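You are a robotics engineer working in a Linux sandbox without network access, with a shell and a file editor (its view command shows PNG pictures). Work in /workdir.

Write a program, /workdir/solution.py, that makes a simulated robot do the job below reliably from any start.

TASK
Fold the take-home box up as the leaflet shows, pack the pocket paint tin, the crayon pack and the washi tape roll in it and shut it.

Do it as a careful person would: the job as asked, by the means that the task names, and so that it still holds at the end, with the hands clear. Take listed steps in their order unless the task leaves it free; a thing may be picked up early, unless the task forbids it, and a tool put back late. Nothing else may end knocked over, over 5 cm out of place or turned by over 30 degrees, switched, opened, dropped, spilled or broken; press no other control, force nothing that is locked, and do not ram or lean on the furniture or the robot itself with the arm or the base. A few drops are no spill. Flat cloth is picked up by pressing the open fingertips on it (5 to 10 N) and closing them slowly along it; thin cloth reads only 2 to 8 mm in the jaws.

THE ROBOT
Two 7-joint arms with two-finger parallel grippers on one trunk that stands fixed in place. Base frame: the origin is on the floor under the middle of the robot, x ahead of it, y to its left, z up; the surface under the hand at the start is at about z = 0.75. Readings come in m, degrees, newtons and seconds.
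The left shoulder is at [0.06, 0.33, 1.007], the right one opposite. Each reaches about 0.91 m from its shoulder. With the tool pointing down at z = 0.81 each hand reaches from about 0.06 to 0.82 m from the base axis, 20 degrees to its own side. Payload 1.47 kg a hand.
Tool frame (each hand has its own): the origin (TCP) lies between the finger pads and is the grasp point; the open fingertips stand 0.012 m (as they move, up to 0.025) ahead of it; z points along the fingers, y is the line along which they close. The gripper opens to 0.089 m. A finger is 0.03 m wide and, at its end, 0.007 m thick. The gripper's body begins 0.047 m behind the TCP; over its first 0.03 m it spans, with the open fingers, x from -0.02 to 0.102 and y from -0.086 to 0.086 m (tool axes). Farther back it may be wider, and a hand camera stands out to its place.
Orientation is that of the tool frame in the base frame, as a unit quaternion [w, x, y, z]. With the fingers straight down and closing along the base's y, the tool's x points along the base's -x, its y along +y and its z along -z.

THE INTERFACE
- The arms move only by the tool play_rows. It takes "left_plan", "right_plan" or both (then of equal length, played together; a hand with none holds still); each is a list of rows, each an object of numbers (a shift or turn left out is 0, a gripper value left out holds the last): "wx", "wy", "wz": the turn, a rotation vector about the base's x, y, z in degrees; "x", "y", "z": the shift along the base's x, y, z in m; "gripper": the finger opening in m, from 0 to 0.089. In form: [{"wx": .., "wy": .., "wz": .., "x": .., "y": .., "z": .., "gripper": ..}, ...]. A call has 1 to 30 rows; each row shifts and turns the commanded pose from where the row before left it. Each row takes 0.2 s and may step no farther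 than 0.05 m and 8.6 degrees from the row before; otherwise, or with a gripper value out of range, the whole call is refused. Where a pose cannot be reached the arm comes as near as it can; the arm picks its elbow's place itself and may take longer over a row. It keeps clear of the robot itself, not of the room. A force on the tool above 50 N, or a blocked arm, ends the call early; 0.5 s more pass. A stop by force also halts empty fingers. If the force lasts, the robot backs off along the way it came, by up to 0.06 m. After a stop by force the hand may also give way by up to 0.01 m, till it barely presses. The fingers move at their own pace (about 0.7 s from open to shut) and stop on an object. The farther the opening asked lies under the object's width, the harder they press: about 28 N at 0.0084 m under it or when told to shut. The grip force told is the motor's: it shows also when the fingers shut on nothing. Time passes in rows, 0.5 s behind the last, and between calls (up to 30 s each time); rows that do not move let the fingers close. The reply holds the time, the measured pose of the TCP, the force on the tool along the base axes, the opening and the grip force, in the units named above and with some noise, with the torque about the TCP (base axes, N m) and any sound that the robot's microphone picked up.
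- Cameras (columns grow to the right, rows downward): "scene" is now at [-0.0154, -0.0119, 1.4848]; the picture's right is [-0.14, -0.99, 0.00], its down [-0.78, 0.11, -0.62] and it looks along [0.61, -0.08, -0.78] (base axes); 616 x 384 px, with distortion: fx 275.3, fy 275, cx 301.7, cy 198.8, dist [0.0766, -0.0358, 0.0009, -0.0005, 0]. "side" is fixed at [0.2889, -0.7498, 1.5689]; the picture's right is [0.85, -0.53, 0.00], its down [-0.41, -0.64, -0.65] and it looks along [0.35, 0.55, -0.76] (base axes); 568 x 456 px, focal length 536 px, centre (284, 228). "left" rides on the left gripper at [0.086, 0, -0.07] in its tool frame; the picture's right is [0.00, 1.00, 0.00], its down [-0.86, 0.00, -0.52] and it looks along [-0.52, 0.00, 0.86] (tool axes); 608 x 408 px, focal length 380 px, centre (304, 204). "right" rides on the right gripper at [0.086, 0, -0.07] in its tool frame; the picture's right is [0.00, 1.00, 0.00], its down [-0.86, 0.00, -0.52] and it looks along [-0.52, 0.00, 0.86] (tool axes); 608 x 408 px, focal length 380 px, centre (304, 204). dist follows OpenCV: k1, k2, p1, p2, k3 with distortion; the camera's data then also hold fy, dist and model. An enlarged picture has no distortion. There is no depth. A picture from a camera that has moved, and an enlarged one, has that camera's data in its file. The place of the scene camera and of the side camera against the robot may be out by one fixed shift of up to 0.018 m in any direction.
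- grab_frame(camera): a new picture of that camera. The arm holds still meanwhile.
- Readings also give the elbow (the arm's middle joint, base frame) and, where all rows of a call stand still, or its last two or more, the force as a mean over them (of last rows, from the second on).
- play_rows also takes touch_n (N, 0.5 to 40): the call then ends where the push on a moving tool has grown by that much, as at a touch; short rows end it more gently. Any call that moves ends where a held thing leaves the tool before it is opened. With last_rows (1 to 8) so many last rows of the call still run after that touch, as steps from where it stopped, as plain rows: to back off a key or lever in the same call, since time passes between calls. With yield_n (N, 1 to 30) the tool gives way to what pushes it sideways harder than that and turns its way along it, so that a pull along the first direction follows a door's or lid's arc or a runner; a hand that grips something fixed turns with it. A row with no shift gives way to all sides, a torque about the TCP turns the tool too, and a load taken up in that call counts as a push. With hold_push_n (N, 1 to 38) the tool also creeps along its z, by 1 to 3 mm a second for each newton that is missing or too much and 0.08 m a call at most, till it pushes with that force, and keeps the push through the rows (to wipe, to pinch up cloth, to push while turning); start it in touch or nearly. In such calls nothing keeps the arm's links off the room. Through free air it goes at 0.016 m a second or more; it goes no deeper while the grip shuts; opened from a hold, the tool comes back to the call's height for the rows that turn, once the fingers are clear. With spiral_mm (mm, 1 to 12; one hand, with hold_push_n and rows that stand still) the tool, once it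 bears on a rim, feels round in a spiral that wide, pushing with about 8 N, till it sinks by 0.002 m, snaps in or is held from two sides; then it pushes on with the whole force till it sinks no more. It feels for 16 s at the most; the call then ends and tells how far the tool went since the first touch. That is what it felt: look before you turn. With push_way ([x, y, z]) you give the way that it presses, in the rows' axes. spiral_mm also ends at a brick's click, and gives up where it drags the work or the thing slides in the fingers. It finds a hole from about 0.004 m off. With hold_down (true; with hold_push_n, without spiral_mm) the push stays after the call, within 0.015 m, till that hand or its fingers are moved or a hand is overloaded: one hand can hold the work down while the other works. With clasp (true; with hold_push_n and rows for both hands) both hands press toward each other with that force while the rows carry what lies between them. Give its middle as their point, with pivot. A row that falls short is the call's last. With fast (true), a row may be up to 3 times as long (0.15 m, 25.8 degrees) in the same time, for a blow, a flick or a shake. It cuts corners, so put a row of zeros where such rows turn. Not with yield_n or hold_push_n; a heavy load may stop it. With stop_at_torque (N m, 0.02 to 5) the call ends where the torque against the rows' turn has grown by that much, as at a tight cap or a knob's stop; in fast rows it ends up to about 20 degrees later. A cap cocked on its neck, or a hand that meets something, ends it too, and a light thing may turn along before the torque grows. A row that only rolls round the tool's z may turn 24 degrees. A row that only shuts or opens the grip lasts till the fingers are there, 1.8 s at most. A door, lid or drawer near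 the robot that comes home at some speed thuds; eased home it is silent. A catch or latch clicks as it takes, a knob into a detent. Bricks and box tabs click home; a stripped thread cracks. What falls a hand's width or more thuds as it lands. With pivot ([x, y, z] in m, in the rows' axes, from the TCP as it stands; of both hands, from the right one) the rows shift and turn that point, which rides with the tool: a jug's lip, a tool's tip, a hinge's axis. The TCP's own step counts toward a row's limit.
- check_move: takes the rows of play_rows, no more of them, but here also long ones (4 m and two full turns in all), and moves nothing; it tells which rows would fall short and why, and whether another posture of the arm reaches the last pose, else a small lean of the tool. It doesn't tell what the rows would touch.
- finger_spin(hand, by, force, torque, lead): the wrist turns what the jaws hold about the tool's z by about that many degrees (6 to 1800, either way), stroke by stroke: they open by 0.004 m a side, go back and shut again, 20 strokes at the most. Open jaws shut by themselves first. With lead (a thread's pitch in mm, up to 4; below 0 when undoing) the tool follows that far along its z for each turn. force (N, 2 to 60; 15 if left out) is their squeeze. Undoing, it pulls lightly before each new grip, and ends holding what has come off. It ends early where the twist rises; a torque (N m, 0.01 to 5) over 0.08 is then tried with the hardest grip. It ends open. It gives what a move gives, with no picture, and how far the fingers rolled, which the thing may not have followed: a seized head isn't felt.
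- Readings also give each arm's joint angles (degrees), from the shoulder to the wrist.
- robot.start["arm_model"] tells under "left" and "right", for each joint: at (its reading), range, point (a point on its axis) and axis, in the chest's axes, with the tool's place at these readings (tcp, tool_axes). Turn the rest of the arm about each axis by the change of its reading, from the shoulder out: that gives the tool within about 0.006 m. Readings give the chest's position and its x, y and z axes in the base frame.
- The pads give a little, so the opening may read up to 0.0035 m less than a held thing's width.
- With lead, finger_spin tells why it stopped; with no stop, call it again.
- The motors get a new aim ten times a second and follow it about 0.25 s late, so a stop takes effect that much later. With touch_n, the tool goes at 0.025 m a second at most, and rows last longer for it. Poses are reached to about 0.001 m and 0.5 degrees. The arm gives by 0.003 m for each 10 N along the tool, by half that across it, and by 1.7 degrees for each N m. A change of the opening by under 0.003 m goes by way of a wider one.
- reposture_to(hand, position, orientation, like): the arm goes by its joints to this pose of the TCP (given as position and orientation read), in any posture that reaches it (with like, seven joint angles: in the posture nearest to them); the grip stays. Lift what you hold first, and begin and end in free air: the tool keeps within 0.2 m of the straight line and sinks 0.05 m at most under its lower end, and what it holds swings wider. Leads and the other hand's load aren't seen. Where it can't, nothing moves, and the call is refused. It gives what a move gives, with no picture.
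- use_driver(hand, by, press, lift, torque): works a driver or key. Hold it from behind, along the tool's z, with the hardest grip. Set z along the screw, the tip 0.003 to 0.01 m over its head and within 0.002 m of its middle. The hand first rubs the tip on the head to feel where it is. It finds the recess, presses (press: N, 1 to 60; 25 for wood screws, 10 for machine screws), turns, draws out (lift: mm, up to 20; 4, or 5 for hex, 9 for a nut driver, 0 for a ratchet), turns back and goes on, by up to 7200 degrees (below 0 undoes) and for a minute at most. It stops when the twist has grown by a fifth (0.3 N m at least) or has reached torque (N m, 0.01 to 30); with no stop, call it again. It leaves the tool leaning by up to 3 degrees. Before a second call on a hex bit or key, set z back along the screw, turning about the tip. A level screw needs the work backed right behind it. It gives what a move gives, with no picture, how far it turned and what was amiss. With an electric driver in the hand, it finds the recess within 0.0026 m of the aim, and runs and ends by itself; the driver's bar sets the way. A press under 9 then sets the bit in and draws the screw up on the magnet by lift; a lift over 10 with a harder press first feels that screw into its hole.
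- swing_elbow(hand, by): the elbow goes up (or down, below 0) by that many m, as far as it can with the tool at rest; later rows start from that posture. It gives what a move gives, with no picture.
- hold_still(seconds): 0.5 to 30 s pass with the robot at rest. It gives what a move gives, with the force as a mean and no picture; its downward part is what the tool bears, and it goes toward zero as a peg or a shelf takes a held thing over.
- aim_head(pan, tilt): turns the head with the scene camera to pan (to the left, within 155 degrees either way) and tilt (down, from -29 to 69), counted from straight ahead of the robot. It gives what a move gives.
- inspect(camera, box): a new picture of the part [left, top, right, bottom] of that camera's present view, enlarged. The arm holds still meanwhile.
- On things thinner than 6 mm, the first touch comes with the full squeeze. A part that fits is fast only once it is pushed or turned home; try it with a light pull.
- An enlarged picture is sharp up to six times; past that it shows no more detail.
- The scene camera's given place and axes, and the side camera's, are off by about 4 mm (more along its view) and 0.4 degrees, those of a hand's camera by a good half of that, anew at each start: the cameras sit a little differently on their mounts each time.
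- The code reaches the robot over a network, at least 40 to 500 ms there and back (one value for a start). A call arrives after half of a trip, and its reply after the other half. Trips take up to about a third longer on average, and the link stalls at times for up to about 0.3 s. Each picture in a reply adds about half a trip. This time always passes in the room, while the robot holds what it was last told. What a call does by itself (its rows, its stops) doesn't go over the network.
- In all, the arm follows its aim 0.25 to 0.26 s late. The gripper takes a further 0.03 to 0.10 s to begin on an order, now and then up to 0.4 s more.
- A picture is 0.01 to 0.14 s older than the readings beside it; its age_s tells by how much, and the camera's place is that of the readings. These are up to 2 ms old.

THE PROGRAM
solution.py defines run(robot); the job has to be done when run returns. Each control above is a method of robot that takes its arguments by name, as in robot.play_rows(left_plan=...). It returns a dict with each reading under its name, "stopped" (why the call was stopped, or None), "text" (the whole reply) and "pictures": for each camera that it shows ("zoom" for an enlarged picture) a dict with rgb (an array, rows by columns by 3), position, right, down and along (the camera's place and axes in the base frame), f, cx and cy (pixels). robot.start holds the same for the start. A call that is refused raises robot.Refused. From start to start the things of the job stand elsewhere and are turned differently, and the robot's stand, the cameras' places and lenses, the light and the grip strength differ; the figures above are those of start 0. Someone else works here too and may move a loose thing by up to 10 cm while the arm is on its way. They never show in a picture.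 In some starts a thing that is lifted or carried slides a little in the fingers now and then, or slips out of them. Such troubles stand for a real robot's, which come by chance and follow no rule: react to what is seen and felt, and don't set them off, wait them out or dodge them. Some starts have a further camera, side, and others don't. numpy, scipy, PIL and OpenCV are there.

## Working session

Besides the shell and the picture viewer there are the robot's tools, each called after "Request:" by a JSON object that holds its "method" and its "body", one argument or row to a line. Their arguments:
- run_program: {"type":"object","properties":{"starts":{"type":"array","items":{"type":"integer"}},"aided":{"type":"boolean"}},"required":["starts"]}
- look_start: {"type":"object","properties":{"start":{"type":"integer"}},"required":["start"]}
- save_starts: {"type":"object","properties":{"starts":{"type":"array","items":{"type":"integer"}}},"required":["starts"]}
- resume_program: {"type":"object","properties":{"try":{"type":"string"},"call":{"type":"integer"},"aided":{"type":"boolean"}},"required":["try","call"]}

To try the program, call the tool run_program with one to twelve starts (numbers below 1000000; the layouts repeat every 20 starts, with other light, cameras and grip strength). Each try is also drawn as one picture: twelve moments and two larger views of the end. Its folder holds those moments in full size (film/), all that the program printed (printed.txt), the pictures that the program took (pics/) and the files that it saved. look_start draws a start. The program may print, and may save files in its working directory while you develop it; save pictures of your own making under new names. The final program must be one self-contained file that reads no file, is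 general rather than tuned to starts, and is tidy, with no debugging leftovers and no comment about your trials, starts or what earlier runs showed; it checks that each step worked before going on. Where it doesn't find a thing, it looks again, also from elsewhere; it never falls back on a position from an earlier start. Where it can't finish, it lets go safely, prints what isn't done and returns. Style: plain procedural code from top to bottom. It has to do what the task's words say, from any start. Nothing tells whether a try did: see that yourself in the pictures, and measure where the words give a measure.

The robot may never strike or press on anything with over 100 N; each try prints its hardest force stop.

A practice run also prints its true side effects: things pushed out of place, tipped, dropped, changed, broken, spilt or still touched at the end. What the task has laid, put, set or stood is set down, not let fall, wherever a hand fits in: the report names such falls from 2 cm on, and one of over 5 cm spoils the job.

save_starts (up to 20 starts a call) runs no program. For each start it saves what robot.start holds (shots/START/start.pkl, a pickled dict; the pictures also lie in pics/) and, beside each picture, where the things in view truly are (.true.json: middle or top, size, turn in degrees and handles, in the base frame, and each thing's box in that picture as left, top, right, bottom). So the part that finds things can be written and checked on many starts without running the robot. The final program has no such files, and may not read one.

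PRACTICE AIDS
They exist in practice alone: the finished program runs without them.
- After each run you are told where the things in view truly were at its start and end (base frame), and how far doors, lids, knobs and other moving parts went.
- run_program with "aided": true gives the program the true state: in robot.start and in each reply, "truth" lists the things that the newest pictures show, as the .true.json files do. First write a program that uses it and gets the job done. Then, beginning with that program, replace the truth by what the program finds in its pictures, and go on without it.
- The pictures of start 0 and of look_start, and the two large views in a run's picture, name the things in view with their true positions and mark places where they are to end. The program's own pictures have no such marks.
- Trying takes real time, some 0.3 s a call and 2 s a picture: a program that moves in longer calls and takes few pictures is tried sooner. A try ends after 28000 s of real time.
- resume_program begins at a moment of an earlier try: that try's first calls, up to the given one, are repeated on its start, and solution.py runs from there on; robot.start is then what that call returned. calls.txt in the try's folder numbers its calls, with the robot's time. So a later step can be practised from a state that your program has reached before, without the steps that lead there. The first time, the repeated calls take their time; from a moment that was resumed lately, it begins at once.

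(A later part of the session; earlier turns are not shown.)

```bash
cd /workdir; ls; ls src dev; wc -l src/*.py; cat src/a_head.py src/b_motion.py
```

```text
dev
pics
runs
shots
solution.py
src
start0
dev:
build.py
c2.py
c3.py
c4.py
c5.py
col.py
e1.py
e2.py
e3.py
e4.py
e5.py
e6.py
e7.py
e8.py
e9.py
ed.py
final_v1.py
fitc.py
harness.py
ik.py
lib0.py
lib1.py
mont.py
o1.py
o10.py
o2.py
o3.py
o4.py
o5.py
o6.py
o7.py
o8.py
o9.py
off.py
rect.py
rl.py
s1.py
s2.py
s3.py
s4.py
s5.py
s6.py
s7.py
src_bak1
sum
t.py
top.py
tr
ts
x1.py
x2.py
x3.py

src:
a_head.py
b_motion.py
c_see.py
d_survey.py
e_items.py
f_fold.py
g_lid.py
z_run.py
  106 src/a_head.py
  199 src/b_motion.py
  319 src/c_see.py
  133 src/d_survey.py
  158 src/e_items.py
  223 src/f_fold.py
  183 src/g_lid.py
   53 src/z_run.py
 1374 total
"""Fold the take-home box, pack the paint tin, the crayons and the tape roll in it, and shut it.

Lengths are in mm and angles in degrees. Box coordinates start on the table under the middle of
the box's base: x points away from the robot, y toward the front wall, z up. Creased card springs
back by nearly half, so every crease is bent well past the angle at which it is to rest.
"""
import re
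from contextlib import suppress

import cv2
import numpy as np
from scipy.ndimage import map_coordinates
from scipy.spatial.transform import Rotation

TABLE = 750.0
DOWN = np.diag([-1.0, 1.0, -1.0])
SHOULDER = {'left': np.array([60.0, 330.0, 1007.0]), 'right': np.array([60.0, -330.0, 1007.0])}
STOW = {'left': np.array([330.0, 430.0, 1040.0]), 'right': np.array([330.0, -500.0, 1040.0])}
STOW_YAW = {'left': 140.0, 'right': -140.0}
JOINT_STIFFNESS = np.array([550.0, 780.0, 1200.0, 2000.0, 260.0, 220.0, 70.0])
SIDE = {-1: 'near', 1: 'far'}
END = {-1: 'back', 1: 'front'}


def both_halves(points):
    return points + [(-x, y) for x, y in reversed(points)]


# Each panel of the flat blank: the panel it hangs on, a point of its crease, the way it extends, its outline.
PANELS = {
    'base': (None, (0, 0), (0, 1), both_halves([(81.4, -86.6), (81.4, 86.6)])),
    'front wall': ('base', (0, 86.6), (0, 1), both_halves([(83, 86.6), (83, 139.7)])),
    'wall top': ('front wall', (0, 139.7), (0, 1), both_halves([(79, 139.7), (79, 146.6)])),
    'inner wall': ('wall top', (0, 146.6), (0, 1),
                   both_halves([(79, 146.6), (76, 198), (62, 198), (61, 201), (29, 201), (28, 198)])),
    'back wall': ('base', (0, -86.6), (0, -1), both_halves([(81.4, -86.6), (81.4, -139.4)])),
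    'lid': ('back wall', (0, -139.4), (0, -1), both_halves([(77, -139.4), (77, -302.5)])),
    'flap': ('lid', (0, -302.5), (0, -1), both_halves([(72, -302.5), (61, -347)])),
}
for s in SIDE:
    PANELS[f'{SIDE[s]} side'] = ('base', (s * 81.4, 0), (s, 0), [
        (s * x, y) for x, y in ((81.4, -83.3), (134.8, -83.3), (134.8, 83.3), (81.4, 83.3))])
    PANELS[f'{SIDE[s]} wing'] = ('lid', (s * 77, 0), (s, 0), [
        (s * x, y) for x, y in ((77, -146), (83, -147), (93, -153), (101, -162), (110, -176), (122, -195),
                                (122, -278), (77, -296))])
    for e in END:
        PANELS[f'{SIDE[s]} {END[e]} ear'] = (f'{SIDE[s]} side', (0, e * 83.3), (0, e), [
            (s * x, e * y) for x, y in ((85, 83.3), (133, 83.3), (133, 123), (123, 143), (85, 143))])

# Each item: length, width, height, and its place in the box.
ITEMS = {
    'paint tin': (80, 50, 18, (-30, -32)),
    'crayon pack': (90, 42, 18, (32, -27)),
    'tape roll': (46, 46, 19, (-18, 42)),
}

link = {}   # the robot, its latest readings and a picture that gives the scene camera's view
aim = {}    # the commanded pose of each hand
model = {}  # the box's place, the angle of each crease and the mounting errors of the cameras


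# ---------------------------------------------------------------- geometry

def sin(angle):
    return np.sin(np.radians(angle))


def cos(angle):
    return np.cos(np.radians(angle))


def turn(axis, angle):
    return Rotation.from_rotvec(np.array(axis, float) * angle, degrees=True).as_matrix()


def rx(angle):
    return turn((1, 0, 0), angle)


def ry(angle):
    return turn((0, 1, 0), angle)


def rz(angle):
    return turn((0, 0, 1), angle)


def from_box(point):
    return np.array([model['x'], model['y'], TABLE]) + np.asarray(point, float) @ rz(model['yaw']).T


def to_box(point):
    return (point - np.array([model['x'], model['y'], TABLE])) @ rz(model['yaw'])


def panel_frames(state):
    """The turn and shift that take each panel's flat outline to its place in the base frame."""
    frames = {'base': (rz(state['yaw']), np.array([state['x'], state['y'], TABLE + 1.5]))}
    for name, (parent, crease, way, _) in PANELS.items():
        if parent:
            rotation, shift = frames[parent]
            fold, pivot = turn((way[1], -way[0], 0), state[name]), np.array([*crease, 0.0])
            frames[name] = (rotation @ fold, shift + rotation @ (pivot - fold @ pivot))
    return frames


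# ---------------------------------------------------------------- moving the arms

class OutOfReach(RuntimeError):
    pass


def call(control, **arguments):
    reply = getattr(link['robot'], control)(**arguments)
    if 'left_position' in reply:
        link['now'] = reply
    return reply


def pose(hand):
    w, x, y, z = link['now'][hand + '_orientation']
    return np.array(link['now'][hand + '_position']) * 1000, Rotation.from_quat([x, y, z, w]).as_matrix()


def opening(hand):
    return link['now'][hand + '_grip_width'] * 1000


def force(hand):
    """The force on the tool in box axes."""
    return np.array(link['now'][hand + '_contact_force']) @ rz(model['yaw'])


def finger_length(gap):
    """How far the fingertips stand ahead of the TCP at this opening."""
    return np.sqrt(55.0 ** 2 - (gap / 2 - 8.985) ** 2) - 30.04


def tips(point, rotation, gap=0.0, edge=0.0):
    """The waypoint that puts the fingertips at a point of the box; edge moves that spot along the tool's x."""
    rotation = rz(model['yaw']) @ rotation
    return from_box(point) - rotation @ [edge, 0, finger_length(gap)], rotation, gap


def tips_now(hand):
    position, rotation = pose(hand)
    return to_box(position + rotation[:, 2] * finger_length(opening(hand)))


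def split(start, waypoints, step, swing):
    """Poses along straight lines through the waypoints, at most one step and one swing apart."""
    position, rotation = start
    poses = []
    for goal, goal_rotation, gap in waypoints:
        change = Rotation.from_matrix(goal_rotation @ rotation.T).as_rotvec(degrees=True)
        count = max(1, int(np.ceil(max(np.linalg.norm(goal - position) / step, np.linalg.norm(change) / swing))))
        poses += [(position + (goal - position) * i / count, turn(change, i / count) @ rotation, gap)
                  for i in range(1, count + 1)]
        position, rotation = goal, goal_rotation
    return poses


def move(hand, waypoints, step=40, swing=8, **options):
    """Move through waypoints (position, rotation, opening). Tells whether a touch ended the move early."""
    poses = split(aim[hand], waypoints, step, swing)
    while poses:
        poses = split(aim[hand], poses[:1], 45, 8.3) + poses[1:]
        position, rotation = aim[hand]
        rows = []
        for goal, goal_rotation, gap in poses[:30]:
            change = Rotation.from_matrix(goal_rotation @ rotation.T).as_rotvec(degrees=True)
            rows.append(dict(zip(('x', 'y', 'z', 'wx', 'wy', 'wz'), map(float, [*(goal - position) / 1000, *change]))))
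            if gap is not None and gap != link.get(hand + ' gap'):
                rows[-1]['gripper'] = float(gap) / 1000
                link[hand + ' gap'] = gap
            position, rotation = goal, goal_rotation
        reply = call('play_rows', **{hand + '_plan': rows}, **options)
        stopped = reply['stopped'] or ''
        if not stopped and 'out of reach' not in reply['text']:
            aim[hand], poses = (position, rotation), poses[30:]
            continue
        link[hand + ' gap'] = None
        aim.update({name: pose(name) for name in aim})
        if 'as much as was asked' in stopped:
            return True
        if 'held thing left' in stopped:
            poses = poses[int(re.search(r'row (\d+)', stopped)[1]) - 1:]
        elif stopped:
            raise RuntimeError(f'the {hand} hand was {stopped}')
        else:
            short = re.search(r'row (\d+):.*short by ([\d.]+) m and ([\d.]+) degrees', reply['text'])
            if not short or float(short[2]) > 0.012 or float(short[3]) > 4:
                raise OutOfReach(f'the {hand} hand cannot reach there')
            poses = poses[int(short[1]):]
    return False


def grip(hand, gap):
    call('play_rows', **{hand + '_plan': [{'gripper': gap / 1000}]})
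    link[hand + ' gap'] = gap


def shifted(hand, shift, gap=None):
    """The waypoint that lies by a shift in base axes from the commanded pose."""
    return aim[hand][0] + shift, aim[hand][1], gap


def settle(hand):
    """Let the hand come to rest in free air and count further moves from where it truly is."""
    call('play_rows', **{hand + '_plan': [{'x': 0.0}] * 2})
    aim[hand] = pose(hand)


def rise(hand, height):
    """Raise the fingertips to this height over the table; this also ends a hold."""
    aim[hand] = pose(hand)
    if tips_now(hand)[2] < height - 5:
        move(hand, [shifted(hand, [0, 0, height - tips_now(hand)[2]])])
    settle(hand)


def halfway(hand, position):
    return np.array([*(position + STOW[hand])[:2] / 2, max(position[2], TABLE + 250)])


def stow(hand):
    """Raise the hand, take it aside and give the arm a plain posture with the wrist in mid range."""
    rotation = rz(STOW_YAW[hand]) @ DOWN
    if np.linalg.norm(pose(hand)[0] - STOW[hand]) < 10:
        return
    rise(hand, 120)
    with suppress(OutOfReach):
        move(hand, [(halfway(hand, aim[hand][0]), aim[hand][1], None), (STOW[hand], rotation, None)], step=45)
    grip(hand, 0)
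    offset = STOW[hand] - SHOULDER[hand]
    bearing = np.degrees(np.arctan2(offset[1], offset[0]))
    sense = -1 if hand == 'left' else 1
    x, y, z, w = Rotation.from_matrix(rotation).as_quat()
    call('reposture_to', hand=hand, position=(STOW[hand] / 1000).tolist(), orientation=[w, x, y, z],
         like=[sense * bearing, -35, 0, 130, 0, 85, sense * (bearing - STOW_YAW[hand]) - 180])
    aim[hand] = pose(hand)


def stow_both():
    for hand in aim:
        stow(hand)


def approach(hand, waypoints):
    """Come in from the stowed place, turning the tool on the first half of the way."""
    position, rotation, gap = waypoints[0]
    move(hand, [(halfway(hand, position), rotation, gap), *waypoints], step=45)


def press(hand, newtons, shift=(0, 0)):
    """Press straight down and keep pressing, with a small shift in box axes."""
    x, y, _ = rz(model['yaw']) @ [*shift, 0] / 3000
    reply = call('play_rows', **{hand + '_plan': [{'x': float(x), 'y': float(y)}] * 3 + [{'x': 0.0}] * 2},
                 hold_push_n=newtons, push_way=[0, 0, -1], hold_down=True)
    aim[hand] = pose(hand)
    return reply


def brace(hand, newtons, sideways=(0, 0)):
    """Set the holding hand's push, and its sideways force against what the other hand is about to do."""
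    for _ in range(4):
        miss = force(hand)[:2] - sideways
        if np.linalg.norm(miss) < 2.5 and abs(force(hand)[2] - newtons) < 4:
            break
        if press(hand, newtons, np.clip(miss * 0.45, -6, 6))['stopped']:
            press(hand, newtons - 4)
            break
    if force(hand)[2] < newtons / 2:
        raise RuntimeError(f'the {hand} hand does not hold the box down')


def hold(hand, y, rotation, newtons, sideways=(0, 0), gap=0.0):
    """Hold the box down by its base, and see where it lies under the hand."""
    if force(hand)[2] < 8 or np.linalg.norm(tips_now(hand)[:2] - [0, y]) > 12:
        stow(hand)
        look()
        approach(hand, [tips((0, y, 120), rotation, gap), tips((0, y, 12 + gap / 15), rotation, gap)])
        if not move(hand, [tips((0, y, -3), rotation, gap)], touch_n=3):
            raise RuntimeError('the base was not felt')
        press(hand, newtons / 2)
    brace(hand, newtons, sideways)
    look()
    if np.linalg.norm(tips_now(hand)[:2] - [0, y]) > 16:
        raise RuntimeError('the box was moved')


def compliance(hand):
    """How far the fingertips give way to a force in this posture, in mm per N along the box's axes."""
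    arm = link['robot'].start['arm_model'][hand]
    points, axes = np.array(arm['point']), np.array(arm['axis'])
    tip = np.array(arm['tcp']) + 0.024 * np.array(arm['tool_axes'])[2]
    for j, angle in enumerate(link['now'][hand + '_joint angles']):
        rotation = turn(axes[j], angle - arm['at'][j])
        tip = points[j] + rotation @ (tip - points[j])
        points[j + 1:] = points[j] + (points[j + 1:] - points[j]) @ rotation.T
        axes[j + 1:] = axes[j + 1:] @ rotation.T
    levers = (np.cross(axes, tip - points) @ rz(model['yaw'])).T
    return levers / JOINT_STIFFNESS @ levers.T * 1000
```

```bash
cd /workdir; cat src/c_see.py
```

```text
# ---------------------------------------------------------------- seeing the box

def project(shot, points, state):
    """Pixel places of base-frame points, with the camera's mounting errors taken out."""
    error = np.array([state.get((shot['camera'], i), 0.0) for i in range(6)])
    axes = np.array([shot['right'], shot['down'], shot['along']]).T
    seen = ((points - np.array(shot['position']) * 1000) @ axes - error[:3]) @ turn(error[3:], 1)
    x, y = seen[..., 0] / seen[..., 2], seen[..., 1] / seen[..., 2]
    if shot.get('dist') is not None:
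        k1, k2, p1, p2, k3 = shot['dist']
        r2 = x * x + y * y
        scale = 1 + r2 * (k1 + r2 * (k2 + r2 * k3))
        x, y = (x * scale + 2 * p1 * x * y + p2 * (r2 + 2 * x * x), y * scale + 2 * p2 * x * y + p1 * (r2 + 2 * y * y))
    return np.stack([shot['cx'] + shot['f'] * x, shot['cy'] + shot.get('fy', shot['f']) * y], -1) - 0.5


def sample(image, pixels):
    pixels = pixels.astype(np.float32)
    return cv2.remap(image, pixels[..., 0], pixels[..., 1], cv2.INTER_LINEAR)


def hues(shot, gains=1.0):
    """A picture's smoothed colours, and the logarithms of its red and of its green over its blue."""
    rgb = ((cv2.GaussianBlur(shot['rgb'].astype(np.float32), (0, 0), 0.8) + 4) * gains).astype(np.float32)
    return rgb, np.log(rgb[..., 0] / rgb[..., 2]), np.log(rgb[..., 1] / rgb[..., 2])


def colour_gains(shot):
    """The gains that take a camera's colour cast out, judged by the bluest large area, which is the table top."""
    rgb, warmth, green = hues(shot)
    bluish = (rgb.max(2) > 50) & (warmth < 0.05) & (np.abs(green - 0.55 * warmth - 0.045) < 0.08)
    if bluish.mean() < 0.02:
        return np.ones(3)
    top = bluish & (warmth < np.percentile(warmth[bluish], 15) + 0.12)
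    cast = np.array([np.median(warmth[top]) + 0.27, np.median(green[top]) + 0.10, 0])
    return np.exp(cast.mean() - cast)


def sort_colours(shot, camera):
    """Add maps to a picture: 'kind' is 1 on card and -1 on the blue table, 'cut' is high on corrugated edges."""
    if camera not in link['gains']:
        link['gains'][camera] = colour_gains(shot)
    rgb, warmth, green = hues(shot, link['gains'][camera])
    lit = rgb.max(2) > 35
    card = lit & (warmth > 0.38) & (green > 0.4 * warmth - 0.02)
    table = lit & (warmth < -0.03) & (green < 0.02) & (rgb[..., 0] < 185)
    grey = shot['rgb'][..., :2].astype(np.float32).mean(2)
    bright, dark = (cv2.morphologyEx(grey, way, np.ones((5, 5))) for way in (cv2.MORPH_CLOSE, cv2.MORPH_OPEN))
    cut = cv2.GaussianBlur((bright - dark) / (bright + 20) * (rgb[..., 0] - rgb[..., 2] > 10), (0, 0), 1.2)
    red, yellow = (rgb[..., 0] - rgb[..., 1]) / rgb.max(2), (rgb[..., 1] - rgb[..., 2]) / rgb.max(2)
    items = {'paint tin': (red < -0.22) & (red - yellow / 2 < -0.25) & (yellow < 0.25),
             'crayon pack': (yellow - red / 2 > 0.27) & (yellow > 0.27),
             'tape roll': (red > 0.07) & (yellow < 0.2 * red)}
    return dict(shot, camera=camera, kind=card.astype(np.float32) - table, red_less_blue=rgb[..., 0] - rgb[..., 2],
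                cut=cut, **{name: (lit & colour).astype(np.float32) for name, colour in items.items()})


def mark_surroundings(shot):
    """Count what is dark and lies past the edge of the blue top as table too, since the box may overhang there."""
    rows, columns = np.indices(shot['kind'].shape)[..., None]
    rays = ((columns - shot['cx']) * shot['right'] + (rows - shot['cy']) * shot['down']) / shot['f'] + shot['along']
    eye, red = np.array(shot['position']) * 1000, shot['rgb'][..., 0]
    beyond = at_cells(link['table'], eye + rays * (TABLE - eye[2]) / np.minimum(rays[..., 2:], -0.01)) == 0
    shot['kind'][beyond & (red < np.percentile(red * (shot['kind'] > 0), 95) / 2)] = -1
    return shot


def photo(camera):
    return sort_colours(call('grab_frame', camera=camera)['pictures'][camera], camera)


def close_up(points):
    """An enlarged picture from the scene camera that holds these base-frame points."""
    pixels = project(link['scene'], np.array(points), model)
    height, width = link['scene']['kind'].shape
    middle, half = (pixels.max(0) + pixels.min(0)) / 2, (pixels.max(0) - pixels.min(0)) / 2 + 8
    half = np.array([width, height]) * min(0.5, max(half[0] / width, half[1] / height, 1 / 12))
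    middle = np.clip(middle, half, [width, height] - half)
    box = [int(round(value)) for value in (*(middle - half), *(middle + half))]
    return mark_surroundings(sort_colours(call('inspect', camera='scene', box=box)['pictures']['zoom'], 'scene'))


def corners(state):
    """The corners of each panel's two faces in the base frame."""
    return [np.array([(x, y, face) for x, y in PANELS[name][3]]) @ rotation.T + shift
            for name, (rotation, shift) in panel_frames(state).items() for face in (-1.5, 1.5)]


def silhouette(shot, state):
    mask = np.zeros(shot['kind'].shape, np.uint8)
    for polygon in corners(state):
        cv2.fillPoly(mask, [np.round(project(shot, polygon, state) * 8).astype(np.int32)], 1, shift=3)
    return mask


def rim_points():
    """Points along all cut edges: the panel of each, its flat place, and its edge's direction and outward side."""
    outlines = [np.array(outline, np.float32) for _, _, _, outline in PANELS.values()]
    rim = []
    for number, outline in enumerate(outlines):
        sense = np.sign(cv2.contourArea(outline, oriented=True))
        for start, end in zip(outline, np.roll(outline, -1, 0)):
            length = np.linalg.norm(end - start)
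            way = (end - start) / length
            out = np.array([way[1], -way[0]]) * sense
            for point in start + np.outer(np.arange(4, length - 3, 5), way):
                if all(cv2.pointPolygonTest(other, tuple(map(float, point + out)), False) < 0 for other in outlines):
                    rim.append((number, [*point, 0], [*way, 0], [*out, 0]))
    return (np.array(part) for part in zip(*rim))


RIM_PANEL, RIM_POINT, RIM_WAY, RIM_OUT = rim_points()


def rim_places(state, flat):
    rotations, shifts = (np.array(part)[RIM_PANEL] for part in zip(*panel_frames(state).values()))
    return np.einsum('nij,nj->ni', rotations, flat) + shifts


def rim_pixels(shot, state, flat):
    return project(shot, rim_places(state, flat), state)


def facing(shot, state):
    """Which rim points lie on a raised cut face that is turned to the camera and that no panel hides."""
    eye, points = np.array(shot['position']) * 1000, rim_places(state, RIM_POINT)
    outward = rim_places(state, RIM_POINT + RIM_OUT) - points
    seen = (outward * (eye - points)).sum(1) > 0.55 * np.linalg.norm(eye - points, axis=1)
    seen &= points[:, 2] > TABLE + 10
    for name, (rotation, shift) in panel_frames(state).items():
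        start, end = (points + outward - shift) @ rotation, (eye - shift) @ rotation
        share = start[:, 2:] / (start[:, 2:] - end[2])
        hit = (start + share * (end - start))[:, :2]
        within = (hit > np.min(PANELS[name][3], 0)) & (hit < np.max(PANELS[name][3], 0)) & (share > 0) & (share < 1)
        seen &= ~within.all(1)
    return seen


def likeness(shot, state):
    """How well the box in this state explains the picture's card and cut edges."""
    pixels = rim_pixels(shot, state, RIM_POINT)[facing(shot, state), None]
    score = (silhouette(shot, state) * shot['kind']).sum()
    if len(pixels):
        cut = sample(cv2.dilate(shot['cut'], np.ones((5, 5))), pixels)
        score += 700 * ((np.minimum(cut, 0.35) - 0.15) * (sample(shot['kind'], pixels) > 0)).sum()
    return score


def peaks(profiles, wanted):
    """For each row, how far its highest wanted value lies from the middle, and that value."""
    rows, heights = np.arange(len(profiles)), profiles * wanted
    best = np.clip(np.argmax(heights, 1), 1, profiles.shape[1] - 2)
    before, peak, after = (profiles[rows, best + i] for i in (-1, 0, 1))
    fine = np.clip((before - after) / np.minimum(2 * (before + after - 2 * peak), -1e-6), -1, 1)
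    return best + fine - profiles.shape[1] // 2, heights.max(1)


def match_rim(shot, span):
    """Pair the model's rim with steps from card to table, or with cut edges where card lies before card."""
    pixels = rim_pixels(shot, model, RIM_POINT)
    way, out, up = (rim_pixels(shot, model, RIM_POINT + step) - pixels for step in (RIM_WAY, RIM_OUT, [0, 0, 1]))
    normal = way[:, ::-1] * [1, -1] / np.linalg.norm(way, axis=1)[:, None]
    normal *= np.where((normal * out).sum(1) < 0, -1, 1)[:, None]
    flat = RIM_POINT + np.outer(np.sign((normal * up).sum(1)), [0, 0, 1.5])
    beyond = rim_pixels(shot, model, flat) + 3 * normal
    outer = sample(silhouette(shot, model).astype(np.float32), beyond[:, None])[:, 0] < 0.3
    flat[~outer, 2] = 0
    pixels = rim_pixels(shot, model, flat)
    lines = pixels[:, None] + np.arange(-span - 4, span + 5)[:, None] * normal[:, None]
    kind, colour, cut = (sample(shot[name], lines) for name in ('kind', 'red_less_blue', 'cut'))
    step_at, step = peaks(colour[:, 3:-5] - colour[:, 5:-3], (kind[:, :-8] > 0.5) * (kind[:, 8:] < -0.5))
    ridge_at, ridge = peaks(cut[:, 4:-4], (kind[:, :-8] > 0.5) * (kind[:, 8:] > 0.5))
    good = np.where(outer, step > 8, facing(shot, model) & (ridge > 0.18))
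    return flat, normal, pixels + np.where(outer, step_at, ridge_at)[:, None] * normal, good


def fit_model(shots, spreads, spans=(14, 8, 4, 4)):
    """Fit the model's named values, each within its spread, to the pictures. Tells how many rim points agree."""
    keys, prior = list(spreads), np.array([model[key] for key in spreads])
    spread = np.array(list(spreads.values()), float)
    for span in spans:
        matches = [match_rim(shot, span) for shot in shots]

        def misses(values):
            state = {**model, **dict(zip(keys, values))}
            return np.concatenate([((rim_pixels(shot, state, flat) - found) * normal).sum(1)[good]
                                   for shot, (flat, normal, found, good) in zip(shots, matches)])

        values = np.array([model[key] for key in keys])
        miss = misses(values)
        slopes = np.array([(misses(values + nudge) - miss) / 0.05 for nudge in np.eye(len(keys)) * 0.05]).T
        step = np.zeros(len(keys))
        for _ in range(6):
            weighted = slopes.T / (1 + ((miss + slopes @ step) / (span / 4)) ** 2) / 4
            step = np.linalg.solve(weighted @ slopes + np.diag(spread ** -2),
                                   (prior - values) / spread ** 2 - weighted @ miss)
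        model.update(zip(keys, values + step))
    return int((np.abs(miss + slopes @ step) < 2).sum())


# The table from above, in cells of CELL mm: rows run along x, columns along y.
CELL = 3.0
GRID = np.stack(np.meshgrid(np.arange(100, 1100, CELL), np.arange(-1000, 750, CELL), indexing='ij'), -1)


def from_above(shot, image, height=0.0):
    points = np.dstack([GRID, np.full(GRID.shape[:2], TABLE + height)])
    return sample(image, project(shot, points, model))


def cells(polygons):
    """The cells that these polygons in the base frame cover."""
    mask = np.zeros(GRID.shape[:2], np.uint8)
    for polygon in polygons:
        places = (np.array(polygon)[:, :2] - GRID[0, 0])[:, ::-1] / CELL
        cv2.fillPoly(mask, [np.round(places * 8).astype(np.int32)], 1, shift=3)
    return mask


def shadow(shot, polygons):
    """The cells that these polygons hide from the camera."""
    eye = np.array(shot['position']) * 1000
    return cells([eye + (polygon - eye) * (eye[2] - TABLE) / (eye[2] - polygon[:, 2:]) for polygon in polygons])


def distance_from(mask):
    return cv2.distanceTransform((mask == 0).astype(np.uint8), cv2.DIST_L2, 5) * CELL


def at_cells(image, points):
    return map_coordinates(image, np.moveaxis(points[..., :2] - GRID[0, 0], -1, 0) / CELL, order=1)


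def find_table(shot):
    """The cells of the table top: the hull of the large blue patches."""
    blue = (from_above(shot, shot['kind']) < -0.5).astype(np.uint8)
    _, labels, sizes, _ = cv2.connectedComponentsWithStats(cv2.morphologyEx(blue, cv2.MORPH_OPEN, np.ones((7, 7))))
    areas = sizes[1:, cv2.CC_STAT_AREA]
    patches = np.isin(labels, 1 + np.flatnonzero(areas > 0.15 * areas.max(initial=0))).astype(np.uint8)
    if not patches.any():
        return patches
    return cv2.fillConvexPoly(np.zeros_like(patches), cv2.convexHull(cv2.findNonZero(patches)), 1)


def search_box(shot, yaws):
    """Find the box anywhere on the table, in its present shape, at one of these turns."""
    seen = from_above(shot, shot['kind']) * link['table']
    home, best = np.array([model['x'], model['y']]), -np.inf
    for yaw in yaws:
        mask = shadow(shot, corners({**model, 'yaw': yaw}))
        left, top, width, height = cv2.boundingRect(mask)
        scores = cv2.matchTemplate(seen, mask[top:top + height, left:left + width].astype(np.float32), cv2.TM_CCORR)
        _, score, _, (column, row) = cv2.minMaxLoc(scores)
        if score > best:
            best, found = score, (*(home + np.array([row - top, column - left]) * CELL), yaw)
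    model.update(zip(('x', 'y', 'yaw'), found))


def fit_box(shot, guesses):
    """Fit the box to a picture, from the likeliest of these guesses at crease angles. Tells whether they agree."""
    for _ in range(2):
        model.update(max(guesses, key=lambda guess: likeness(shot, {**model, **guess})))
        spreads = {name: 4.0 if abs(model[name]) > 1 else 0.1 for name in PANELS if name != 'base'}
        agreeing = fit_model([shot], {'x': 6, 'y': 6, 'yaw': 2, **spreads}, (14, 8, 4))
    return agreeing >= 30 and (shot['kind'][silhouette(shot, model) > 0] < 0).mean() < 0.06


def look(guesses=({},)):
    """Measure the box again, and search the table for it if it is not where it was."""
    for _ in range(2):
        if fit_box(close_up(np.vstack([polygon for guess in guesses for polygon in corners({**model, **guess})])),
                   guesses):
            return
        search_box(photo('scene'), model['yaw'] + np.arange(-30, 31, 3))
    raise RuntimeError('the box does not look as it should')


def item_outline(name, place, height=0.0):
    length, width = ITEMS[name][:2]
    shape = ([(1, 1), (1, -1), (-1, -1), (-1, 1)] if length > width
             else [(cos(angle), sin(angle)) for angle in range(0, 360, 30)])
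    return [(x * length / 2, y * width / 2, 0) for x, y in shape] @ rz(place[2]).T + [*place[:2], TABLE + height]


def find_item(shot, name, mask):
    """The item's place and turn (x, y, yaw) in the base frame, or None if its colour's mask does not show it whole."""
    length, width, height, _ = ITEMS[name]
    coarse = (from_above(shot, mask, height) > 0.4) & (distance_from(link['table']) < 30)
    _, labels = cv2.connectedComponents(cv2.dilate(coarse.astype(np.uint8), np.ones((3, 3))))
    areas = np.bincount(labels[coarse], minlength=1)
    for label in [label for label in np.argsort(-areas)[:4] if areas[label] > 20]:
        patch = GRID[labels == label].mean(0) + np.stack(np.meshgrid(np.arange(-80, 80), np.arange(-80, 80)), -1)
        pixels = project(shot, np.dstack([patch, np.full((160, 160), TABLE + height)]), model)
        fine = cv2.morphologyEx((sample(mask, pixels) > 0.5).astype(np.uint8), cv2.MORPH_OPEN, np.ones((3, 3)))
        fine = (fine > 0) & (at_cells((labels == label).astype(np.float32), patch) > 0.1)
        if not fine.any():
            continue
        middle, sizes, yaw = cv2.minAreaRect(patch[fine].astype(np.float32))
        extra = np.array([max(sizes) - length, min(sizes) - width])
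        if extra.min() > -9 and extra.max() < 25:
            # The item's walls show on the camera's side only, so its top is measured from the other side.
            yaw += 90 * (sizes[0] < sizes[1])
            axes = rz(yaw)[:2, :2]
            view = (middle - np.array(shot['position'][:2]) * 1000) @ axes
            return np.array([*(middle + axes @ (np.clip(view / 30, -1, 1) * np.maximum(extra, 0) / 2)), yaw])
    return None


def find_items(shot):
    """The places of the items in a picture. The print on one that is found is left out of the search for the next."""
    places, free = {}, np.ones_like(shot['kind'])
    for name, (_, _, height, _) in ITEMS.items():
        place = find_item(shot, name, shot[name] * free)
        if place is not None:
            places[name] = place
            cv2.fillConvexPoly(free, np.int32(project(shot, item_outline(name, place, height), model)), 0)
    return places
```

```bash
cd /workdir; cat src/d_survey.py src/e_items.py
```

```text
# ---------------------------------------------------------------- finding things and making room

def find_blank():
    """Find the flat blank, and learn the cameras' mounting errors from views of it all round."""
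    stow_both()
    for pan, tilt in ((-8, 55), (-25, 50), (10, 50)):
        call('aim_head', pan=pan, tilt=tilt)
        link['scene'] = photo('scene')
        link['table'] = find_table(link['scene'])
        search_box(link['scene'], range(-60, 61, 3))
        if fit_model([link['scene']], {'x': 30, 'y': 30, 'yaw': 5}, (4, 4, 3)) > 100:
            break
    else:
        raise RuntimeError('the blank was not found')
    shots = []
    for yaw in (-90, -180, -270):
        rotation = rz(yaw - model['yaw']) @ DOWN
        move('right', [tips(rotation[:, 0] * (30 if yaw == -180 else 80) + [0, 0, 240], rotation, 89)], step=45)
        settle('right')
        shots.append(photo('right'))
    stow('right')
    scene = close_up(np.vstack(corners(model)))
    fit_model(shots, {'x': 30, 'y': 30, 'yaw': 2}, (50, 30, 16, 10))
    fit_model([scene], {('scene', i): 15 for i in range(3)}, (30, 16, 8))
    spreads = {'x': 10, 'y': 10, 'yaw': 1}
    spreads.update({('right', i): 2.0 if i < 3 else 0.25 for i in range(6)})
    spreads.update({('scene', i): 15.0 if i < 3 else 0.4 for i in range(6)})
    if fit_model([scene, *shots], spreads, (10, 6, 4, 3)) < 300:
        raise RuntimeError('the cameras do not agree on the blank')
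    link['scene'] = photo('scene')
    link['table'] = find_table(link['scene'])


def locate_items():
    """Look for the items: from the head, beside the box and then all over the table, and then from the left hand."""
    x, y, places = model['x'], model['y'], {}
    stow_both()
    for middle, half in (((x, y + 270), 200), ((x, y), 150), ((x + 150, y + 330), 130), ((x - 60, y + 330), 130),
                         ((x + 150, y + 150), 130), ((x, y + 500), 200), ((x, y - 300), 250)):
        if len(places) < len(ITEMS):
            view = [(middle[0] + dx, middle[1] + dy, TABLE) for dx in (-half, half) for dy in (-half, half)]
            places = {**find_items(close_up(view)), **places}
    for spot in ((x, y), (400, 200), (550, 200)):
        if len(places) < len(ITEMS):
            approach('left', [(np.array([*spot, TABLE + 250]), rz(90) @ DOWN, 89)])
            settle('left')
            places.update(find_items(photo('left')))
            stow('left')
    if len(places) < len(ITEMS):
        raise RuntimeError('no ' + ' and no '.join(name for name in ITEMS if name not in places) + ' is to be seen')
    return places


def item_radius(name):
    length, width = ITEMS[name][:2]
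    return np.hypot(length, width) / 2 if length > width else length / 2


def placed(points, poses):
    """Points in box coordinates as they would lie in the base frame for each pose (x, y, yaw) of the box."""
    points, poses = np.array(points, float), np.array(poses, float)[:, None]
    c, s = cos(poses[..., 2]), sin(poses[..., 2])
    return np.stack([poses[..., 0] + c * points[:, 0] - s * points[:, 1],
                     poses[..., 1] + s * points[:, 0] + c * points[:, 1]], -1)


def box_pose():
    return np.array([model['x'], model['y'], model['yaw']])


def obstacle_distance(places):
    """For each cell, how far it is from anything on the table that is neither the box nor an item."""
    shot = photo('scene')
    known = shadow(shot, corners(model) + [item_outline(name, place, height)
                                           for name, place in places.items() for height in (0, 19)])
    other = (from_above(shot, shot['kind']) > -0.5) & (link['table'] > 0) & (distance_from(known) > 9)
    return distance_from(cv2.morphologyEx(other.astype(np.uint8), cv2.MORPH_OPEN, np.ones((7, 7))))


def choose_work_pose(clearance, places):
    """The pose of the box that both arms reach best, on the table, clear of the leaflet and near where it lies."""
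    poses = np.array([(x, y, yaw) for x in range(340, 621, 10) for y in range(-200, 101, 10)
                      for yaw in range(-10, 11, 2)] + [box_pose()], float)
    cost = (np.linalg.norm(poses[:, :2] - box_pose()[:2], axis=1) / 40) ** 2 + (poses[:, 2] / 5) ** 2
    wrists = {'right': [(160, 35), (140, -110), (-145, -105), (0, -580), (-175, -375), (150, -490)],
              'left': [(140, 110), (0, 225), (0, 53), (32, -27)]}
    for hand, points in wrists.items():
        reach = np.linalg.norm(placed(points, poses) - SHOULDER[hand][:2], axis=-1)
        cost += ((np.maximum(reach - 630, 0) / 5) ** 2 + (np.maximum(245 - reach, 0) / 4) ** 2).sum(1)
    far_edge = [(185, y) for y in range(-120, 121, 30)] + [(110, -200), (110, -290), (0, 235), (0, -400)]
    cost += (np.maximum(25 - at_cells(clearance, placed(far_edge, poses)).min(1), 0) / 2) ** 2
    inside = distance_from(1 - link['table']) - distance_from(link['table'])
    support = at_cells(inside, placed(PANELS['base'][3] + [(0, 200), (0, -330)], poses))
    cost += (np.maximum(35 - support.min(1), 0) / 1.5) ** 2
    for name, place in places.items():
        offset = place[:2] - poses[:, :2]
        across = offset[:, 0] * cos(poses[:, 2]) + offset[:, 1] * sin(poses[:, 2])
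        along = offset[:, 1] * cos(poses[:, 2]) - offset[:, 0] * sin(poses[:, 2])
        cost += 10 * ((along < 260 + item_radius(name)) & (np.abs(across) < 160 + item_radius(name)))
    return poses[np.argmin(cost)]


def make_room():
    """Choose where to fold the box, and move the items that lie in the way there or too far out."""
    places = locate_items()
    look()
    clearance = link['clearance'] = obstacle_distance(places)
    link['work'] = choose_work_pose(clearance, places)
    cramped = np.linalg.norm((from_box((-147, -40, 0)) - SHOULDER['right'])[:2]) < 255
    link['sides'] = (1, -1) if cramped else (-1, 1)
    track = np.linspace(box_pose(), link['work'], 30)
    blank = both_halves([(138, -350), (138, 148), (85, 205)])
    room = both_halves([(150, -440), (160, 160), (95, 225), (45, 260)])
    from_work = distance_from(cells([*placed(blank, track), *placed(room, track[-1:])]))
    reach = np.linalg.norm(GRID - SHOULDER['left'][:2], axis=-1)
    inside = distance_from(1 - link['table'])
    for name in sorted(ITEMS, key=lambda name: -at_cells(from_work, places[name][None])[0]):
        if (from_work[cells([item_outline(name, places[name])]) > 0].min() > 3
                and at_cells(reach.astype(np.float32), places[name][None])[0] < 690):
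            continue
        radius = item_radius(name)
        slack = np.minimum.reduce([from_work - radius, inside - radius, clearance - radius - 50, 660 - reach,
                                   reach - 250, *(np.linalg.norm(GRID - place[:2], axis=-1) - radius - 15
                                                  - item_radius(other) for other, place in places.items()
                                                  if other != name)])
        score = np.minimum(slack, 12) - np.linalg.norm(GRID - places[name][:2], axis=-1) / 100
        if slack.max() < -15:
            raise RuntimeError(f'there is no room to put the {name} aside')
        spot = GRID[np.unravel_index(np.argmax(score), score.shape)]
        transfer(name, places, spot, 0)
    stow('left')


# ---------------------------------------------------------------- handling the items

class HemmedIn(RuntimeError):
    pass


def distance_from_others(name, places):
    return distance_from(cells([item_outline(other, place) for other, place in places.items() if other != name]))


def room_around(name, places):
    """For each cell, the room that the other items and the box leave. At a wall's height the fingers are thicker."""
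    walls = cells([panel for panel in corners(model) if panel[:, 2].max() > TABLE + 12])
    return np.minimum(distance_from_others(name, places), distance_from(walls) - 9)


def choose_grasp(name, places):
    """The left hand's (yaw, lean, roll) and opening for an item; the opening is None if the fingers have no room."""
    (length, width, _, _), place, room = ITEMS[name], places[name], room_around(name, places)
    body = np.array([(x, y, -85) for x in (-20, 40, 102) for y in (-80, 0, 80)])
    choices = []
    for yaw in 30 + (place[2] + np.arange(0, 360, 180 if length > width else 15) - 30) % 360:
        free = {gap: at_cells(room, placed([(x, s * (gap / 2 + y)) for x in (-15, 0, 15) for y in (0, 8) for s in SIDE],
                                           [(*place[:2], yaw)])).min() for gap in (width + 24, width + 12)}
        gap = width + (24 if free[width + 24] > 4 else 12)
        for lean in (0, 10, -10, 20, -20, 30):
            for roll in (0, 10, -10, 18, -18):
                rotation = rz(yaw) @ ry(lean) @ rx(roll) @ DOWN
                wrist = [*place[:2], TABLE + 60] - 271 * rotation[:, 2]
                leaflet = at_cells(link['clearance'], body @ rotation.T + [*place[:2], 0])
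                cost = (abs(lean) + 3 * abs(roll) + abs(yaw - 140) / 30 + 10 * max(0, 8 - free[gap]) - gap
                        + 5 * max(0, np.linalg.norm(wrist - SHOULDER['left']) - 680)
                        + np.maximum(15 - leaflet, 0).sum() + 1000 * (yaw > 290))
                choices.append((cost, (yaw, lean, roll), gap if free[gap] > 2 else None))
    return min(choices, key=lambda choice: choice[0])[1:]


def over(point, height, yaw, lean, roll, gap):
    """The waypoint that has the left fingertips at the right level for an item whose underside is at this height."""
    rotation = rz(yaw) @ ry(lean) @ rx(roll) @ DOWN
    level = TABLE + height + 5 + 13 * abs(sin(lean)) + gap / 2 * abs(sin(roll))
    return np.array([*point[:2], level]) - rotation[:, 2] * finger_length(gap), rotation, gap


def draw_clear(name, places, grasp):
    """Press the fingertips on an item that is hemmed in, and draw it toward the open."""
    room = np.minimum.reduce([room_around(name, places), link['clearance'], distance_from(1 - link['table'])])
    area = GRID[cells([item_outline(name, places[name])]) > 0]
    shifts = [length * np.array([cos(angle), sin(angle), 0]) for angle in range(0, 360, 15) for length in (6, 16, 28)]
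    shift = max(shifts, key=lambda shift: np.log(at_cells(room, area + shift[:2]) + 10).sum())
    move('left', [over(places[name], height, *grasp, 24) for height in (100, 45)], step=30)
    if move('left', [over(places[name], 6, *grasp, 24)], step=3, touch_n=3):
        move('left', [shifted('left', shift)], step=3, hold_push_n=4, push_way=[0, 0, -1])
        places[name] = places[name] + shift
    rise('left', 100)


def release(gap):
    """Open the left hand just so far, and draw it straight back and up."""
    grip('left', gap)
    move('left', [shifted('left', -aim['left'][1][:, 2] * 25)], step=25)
    rise('left', 115)


def pick(name, places):
    """Find the item again from just above it and take it. Tells the hand's yaw, lean and roll."""
    for _ in range(5):
        expected = places[name]
        move('left', [over(expected, 100, *choose_grasp(name, places)[0], 80)], step=45)
        settle('left')
        seen = find_items(photo('left'))
        places.update(seen if name in seen else locate_items())
        if np.linalg.norm(places[name][:2] - expected[:2]) < 15:
            grasp, gap = choose_grasp(name, places)
            if gap:
                break
            draw_clear(name, places, grasp)
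    else:
        raise HemmedIn(f'the fingers cannot get at the {name}')
    place, width = places[name], ITEMS[name][1]
    floor = 3 if np.abs(to_box([*place[:2], TABLE])).max() < 80 else 0
    move('left', [over(place, height, *grasp, gap) for height in (100, 60)], step=30)
    if move('left', [over(place, floor, *grasp, gap)], step=5, touch_n=5):
        release(gap)
        raise RuntimeError(f'the fingers met something over the {name}')
    grip('left', width - 10)
    if not width - 6 < opening('left') < width + 4:
        release(gap)
        raise RuntimeError(f'the {name} is not in the fingers')
    return grasp


def transfer(name, places, goal, floor):
    """Carry an item to a goal (x, y, yaw) on the table (floor 0) or in the box (floor 3), and see it lie there."""
    yaw, lean, roll = pick(name, places)
    end_yaw = goal[2] + 180 * (goal[2] + 90 < yaw and goal[2] < 102) if floor else yaw
    width, place, top = ITEMS[name][1], places[name], 67 if floor else 32

    def carried(point, height, at_yaw, at_roll=0):
        return (*over(point, height, at_yaw, lean, at_roll, width)[:2], None)

    way = goal[:2] - place[:2]
    rim = goal[:2] - way * min(1, 200 / max(np.linalg.norm(way), 1))
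    path = [carried(place, 32, yaw, roll), carried(rim, top, yaw), carried(goal, top, end_yaw)]
    try:
        move('left', path, step=20)
        if opening('left') > width - 6:
            move('left', [carried(goal, floor - 7, end_yaw)], step=4, touch_n=3)
        if opening('left') <= width - 6:
            raise RuntimeError(f'the {name} slipped out')
        if aim['left'][0][2] > carried(goal, floor + 9, end_yaw)[0][2]:
            move('left', path[::-1], step=20)
            raise RuntimeError(f'something lies where the {name} is to go')
    except RuntimeError:
        if opening('left') > width - 6:
            move('left', [shifted('left', [0, 0, -2 - tips_now('left')[2]])], step=4, touch_n=3)
        raise
    finally:
        release(width + 7)
    move('left', [over(goal, 110, end_yaw, lean, 0, 80)])
    settle('left')
    seen = find_items(photo('left'))
    places.update(seen if name in seen else locate_items())
    if np.linalg.norm(places[name][:2] - goal[:2]) > (12 if floor else 20):
        raise RuntimeError(f'the {name} is not where it was to go')


def spot_in_box(name, places):
    """The pose in the box that is nearest to the item's own spot and leaves room for it and the fingers."""
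    length, width, _, spot = ITEMS[name]
    spots = [spot] + [(x, y) for x in range(-32, 33, 4) for y in range(length // 2 - 72, 66 - length // 2, 4)]
    poses = np.array([(*from_box((*point, 0))[:2], model['yaw'] + 90) for point in spots])
    needed = [(x * length / 4, y * (width / 4 + 4)) for x in range(-2, 3) for y in range(-2, 3)]
    crowding = np.maximum(3 - at_cells(distance_from_others(name, places), placed(needed, poses)), 0).sum(1)
    return poses[np.argmin(20 * crowding + np.linalg.norm(np.array(spots) - spot, axis=1))]


def lies_inside(name, places):
    """Whether an item lies in the box, clear of where the wings and the flap will go."""
    return (np.abs(to_box(item_outline(name, places[name]))[:, :2] + [0, 8]) < (73, 79)).all()


def pack():
    """Set the three items down side by side in the box."""
    stow_both()
    look()
    places = locate_items()
    for name in ITEMS:
        if name not in link['packed'] or not lies_inside(name, places):
            with suppress(HemmedIn):
                transfer(name, places, spot_in_box(name, places), 3)
            stow('left')
            look()
            if not lies_inside(name, places):
                raise RuntimeError(f'the {name} does not lie in the box')
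            link['packed'].add(name)
```

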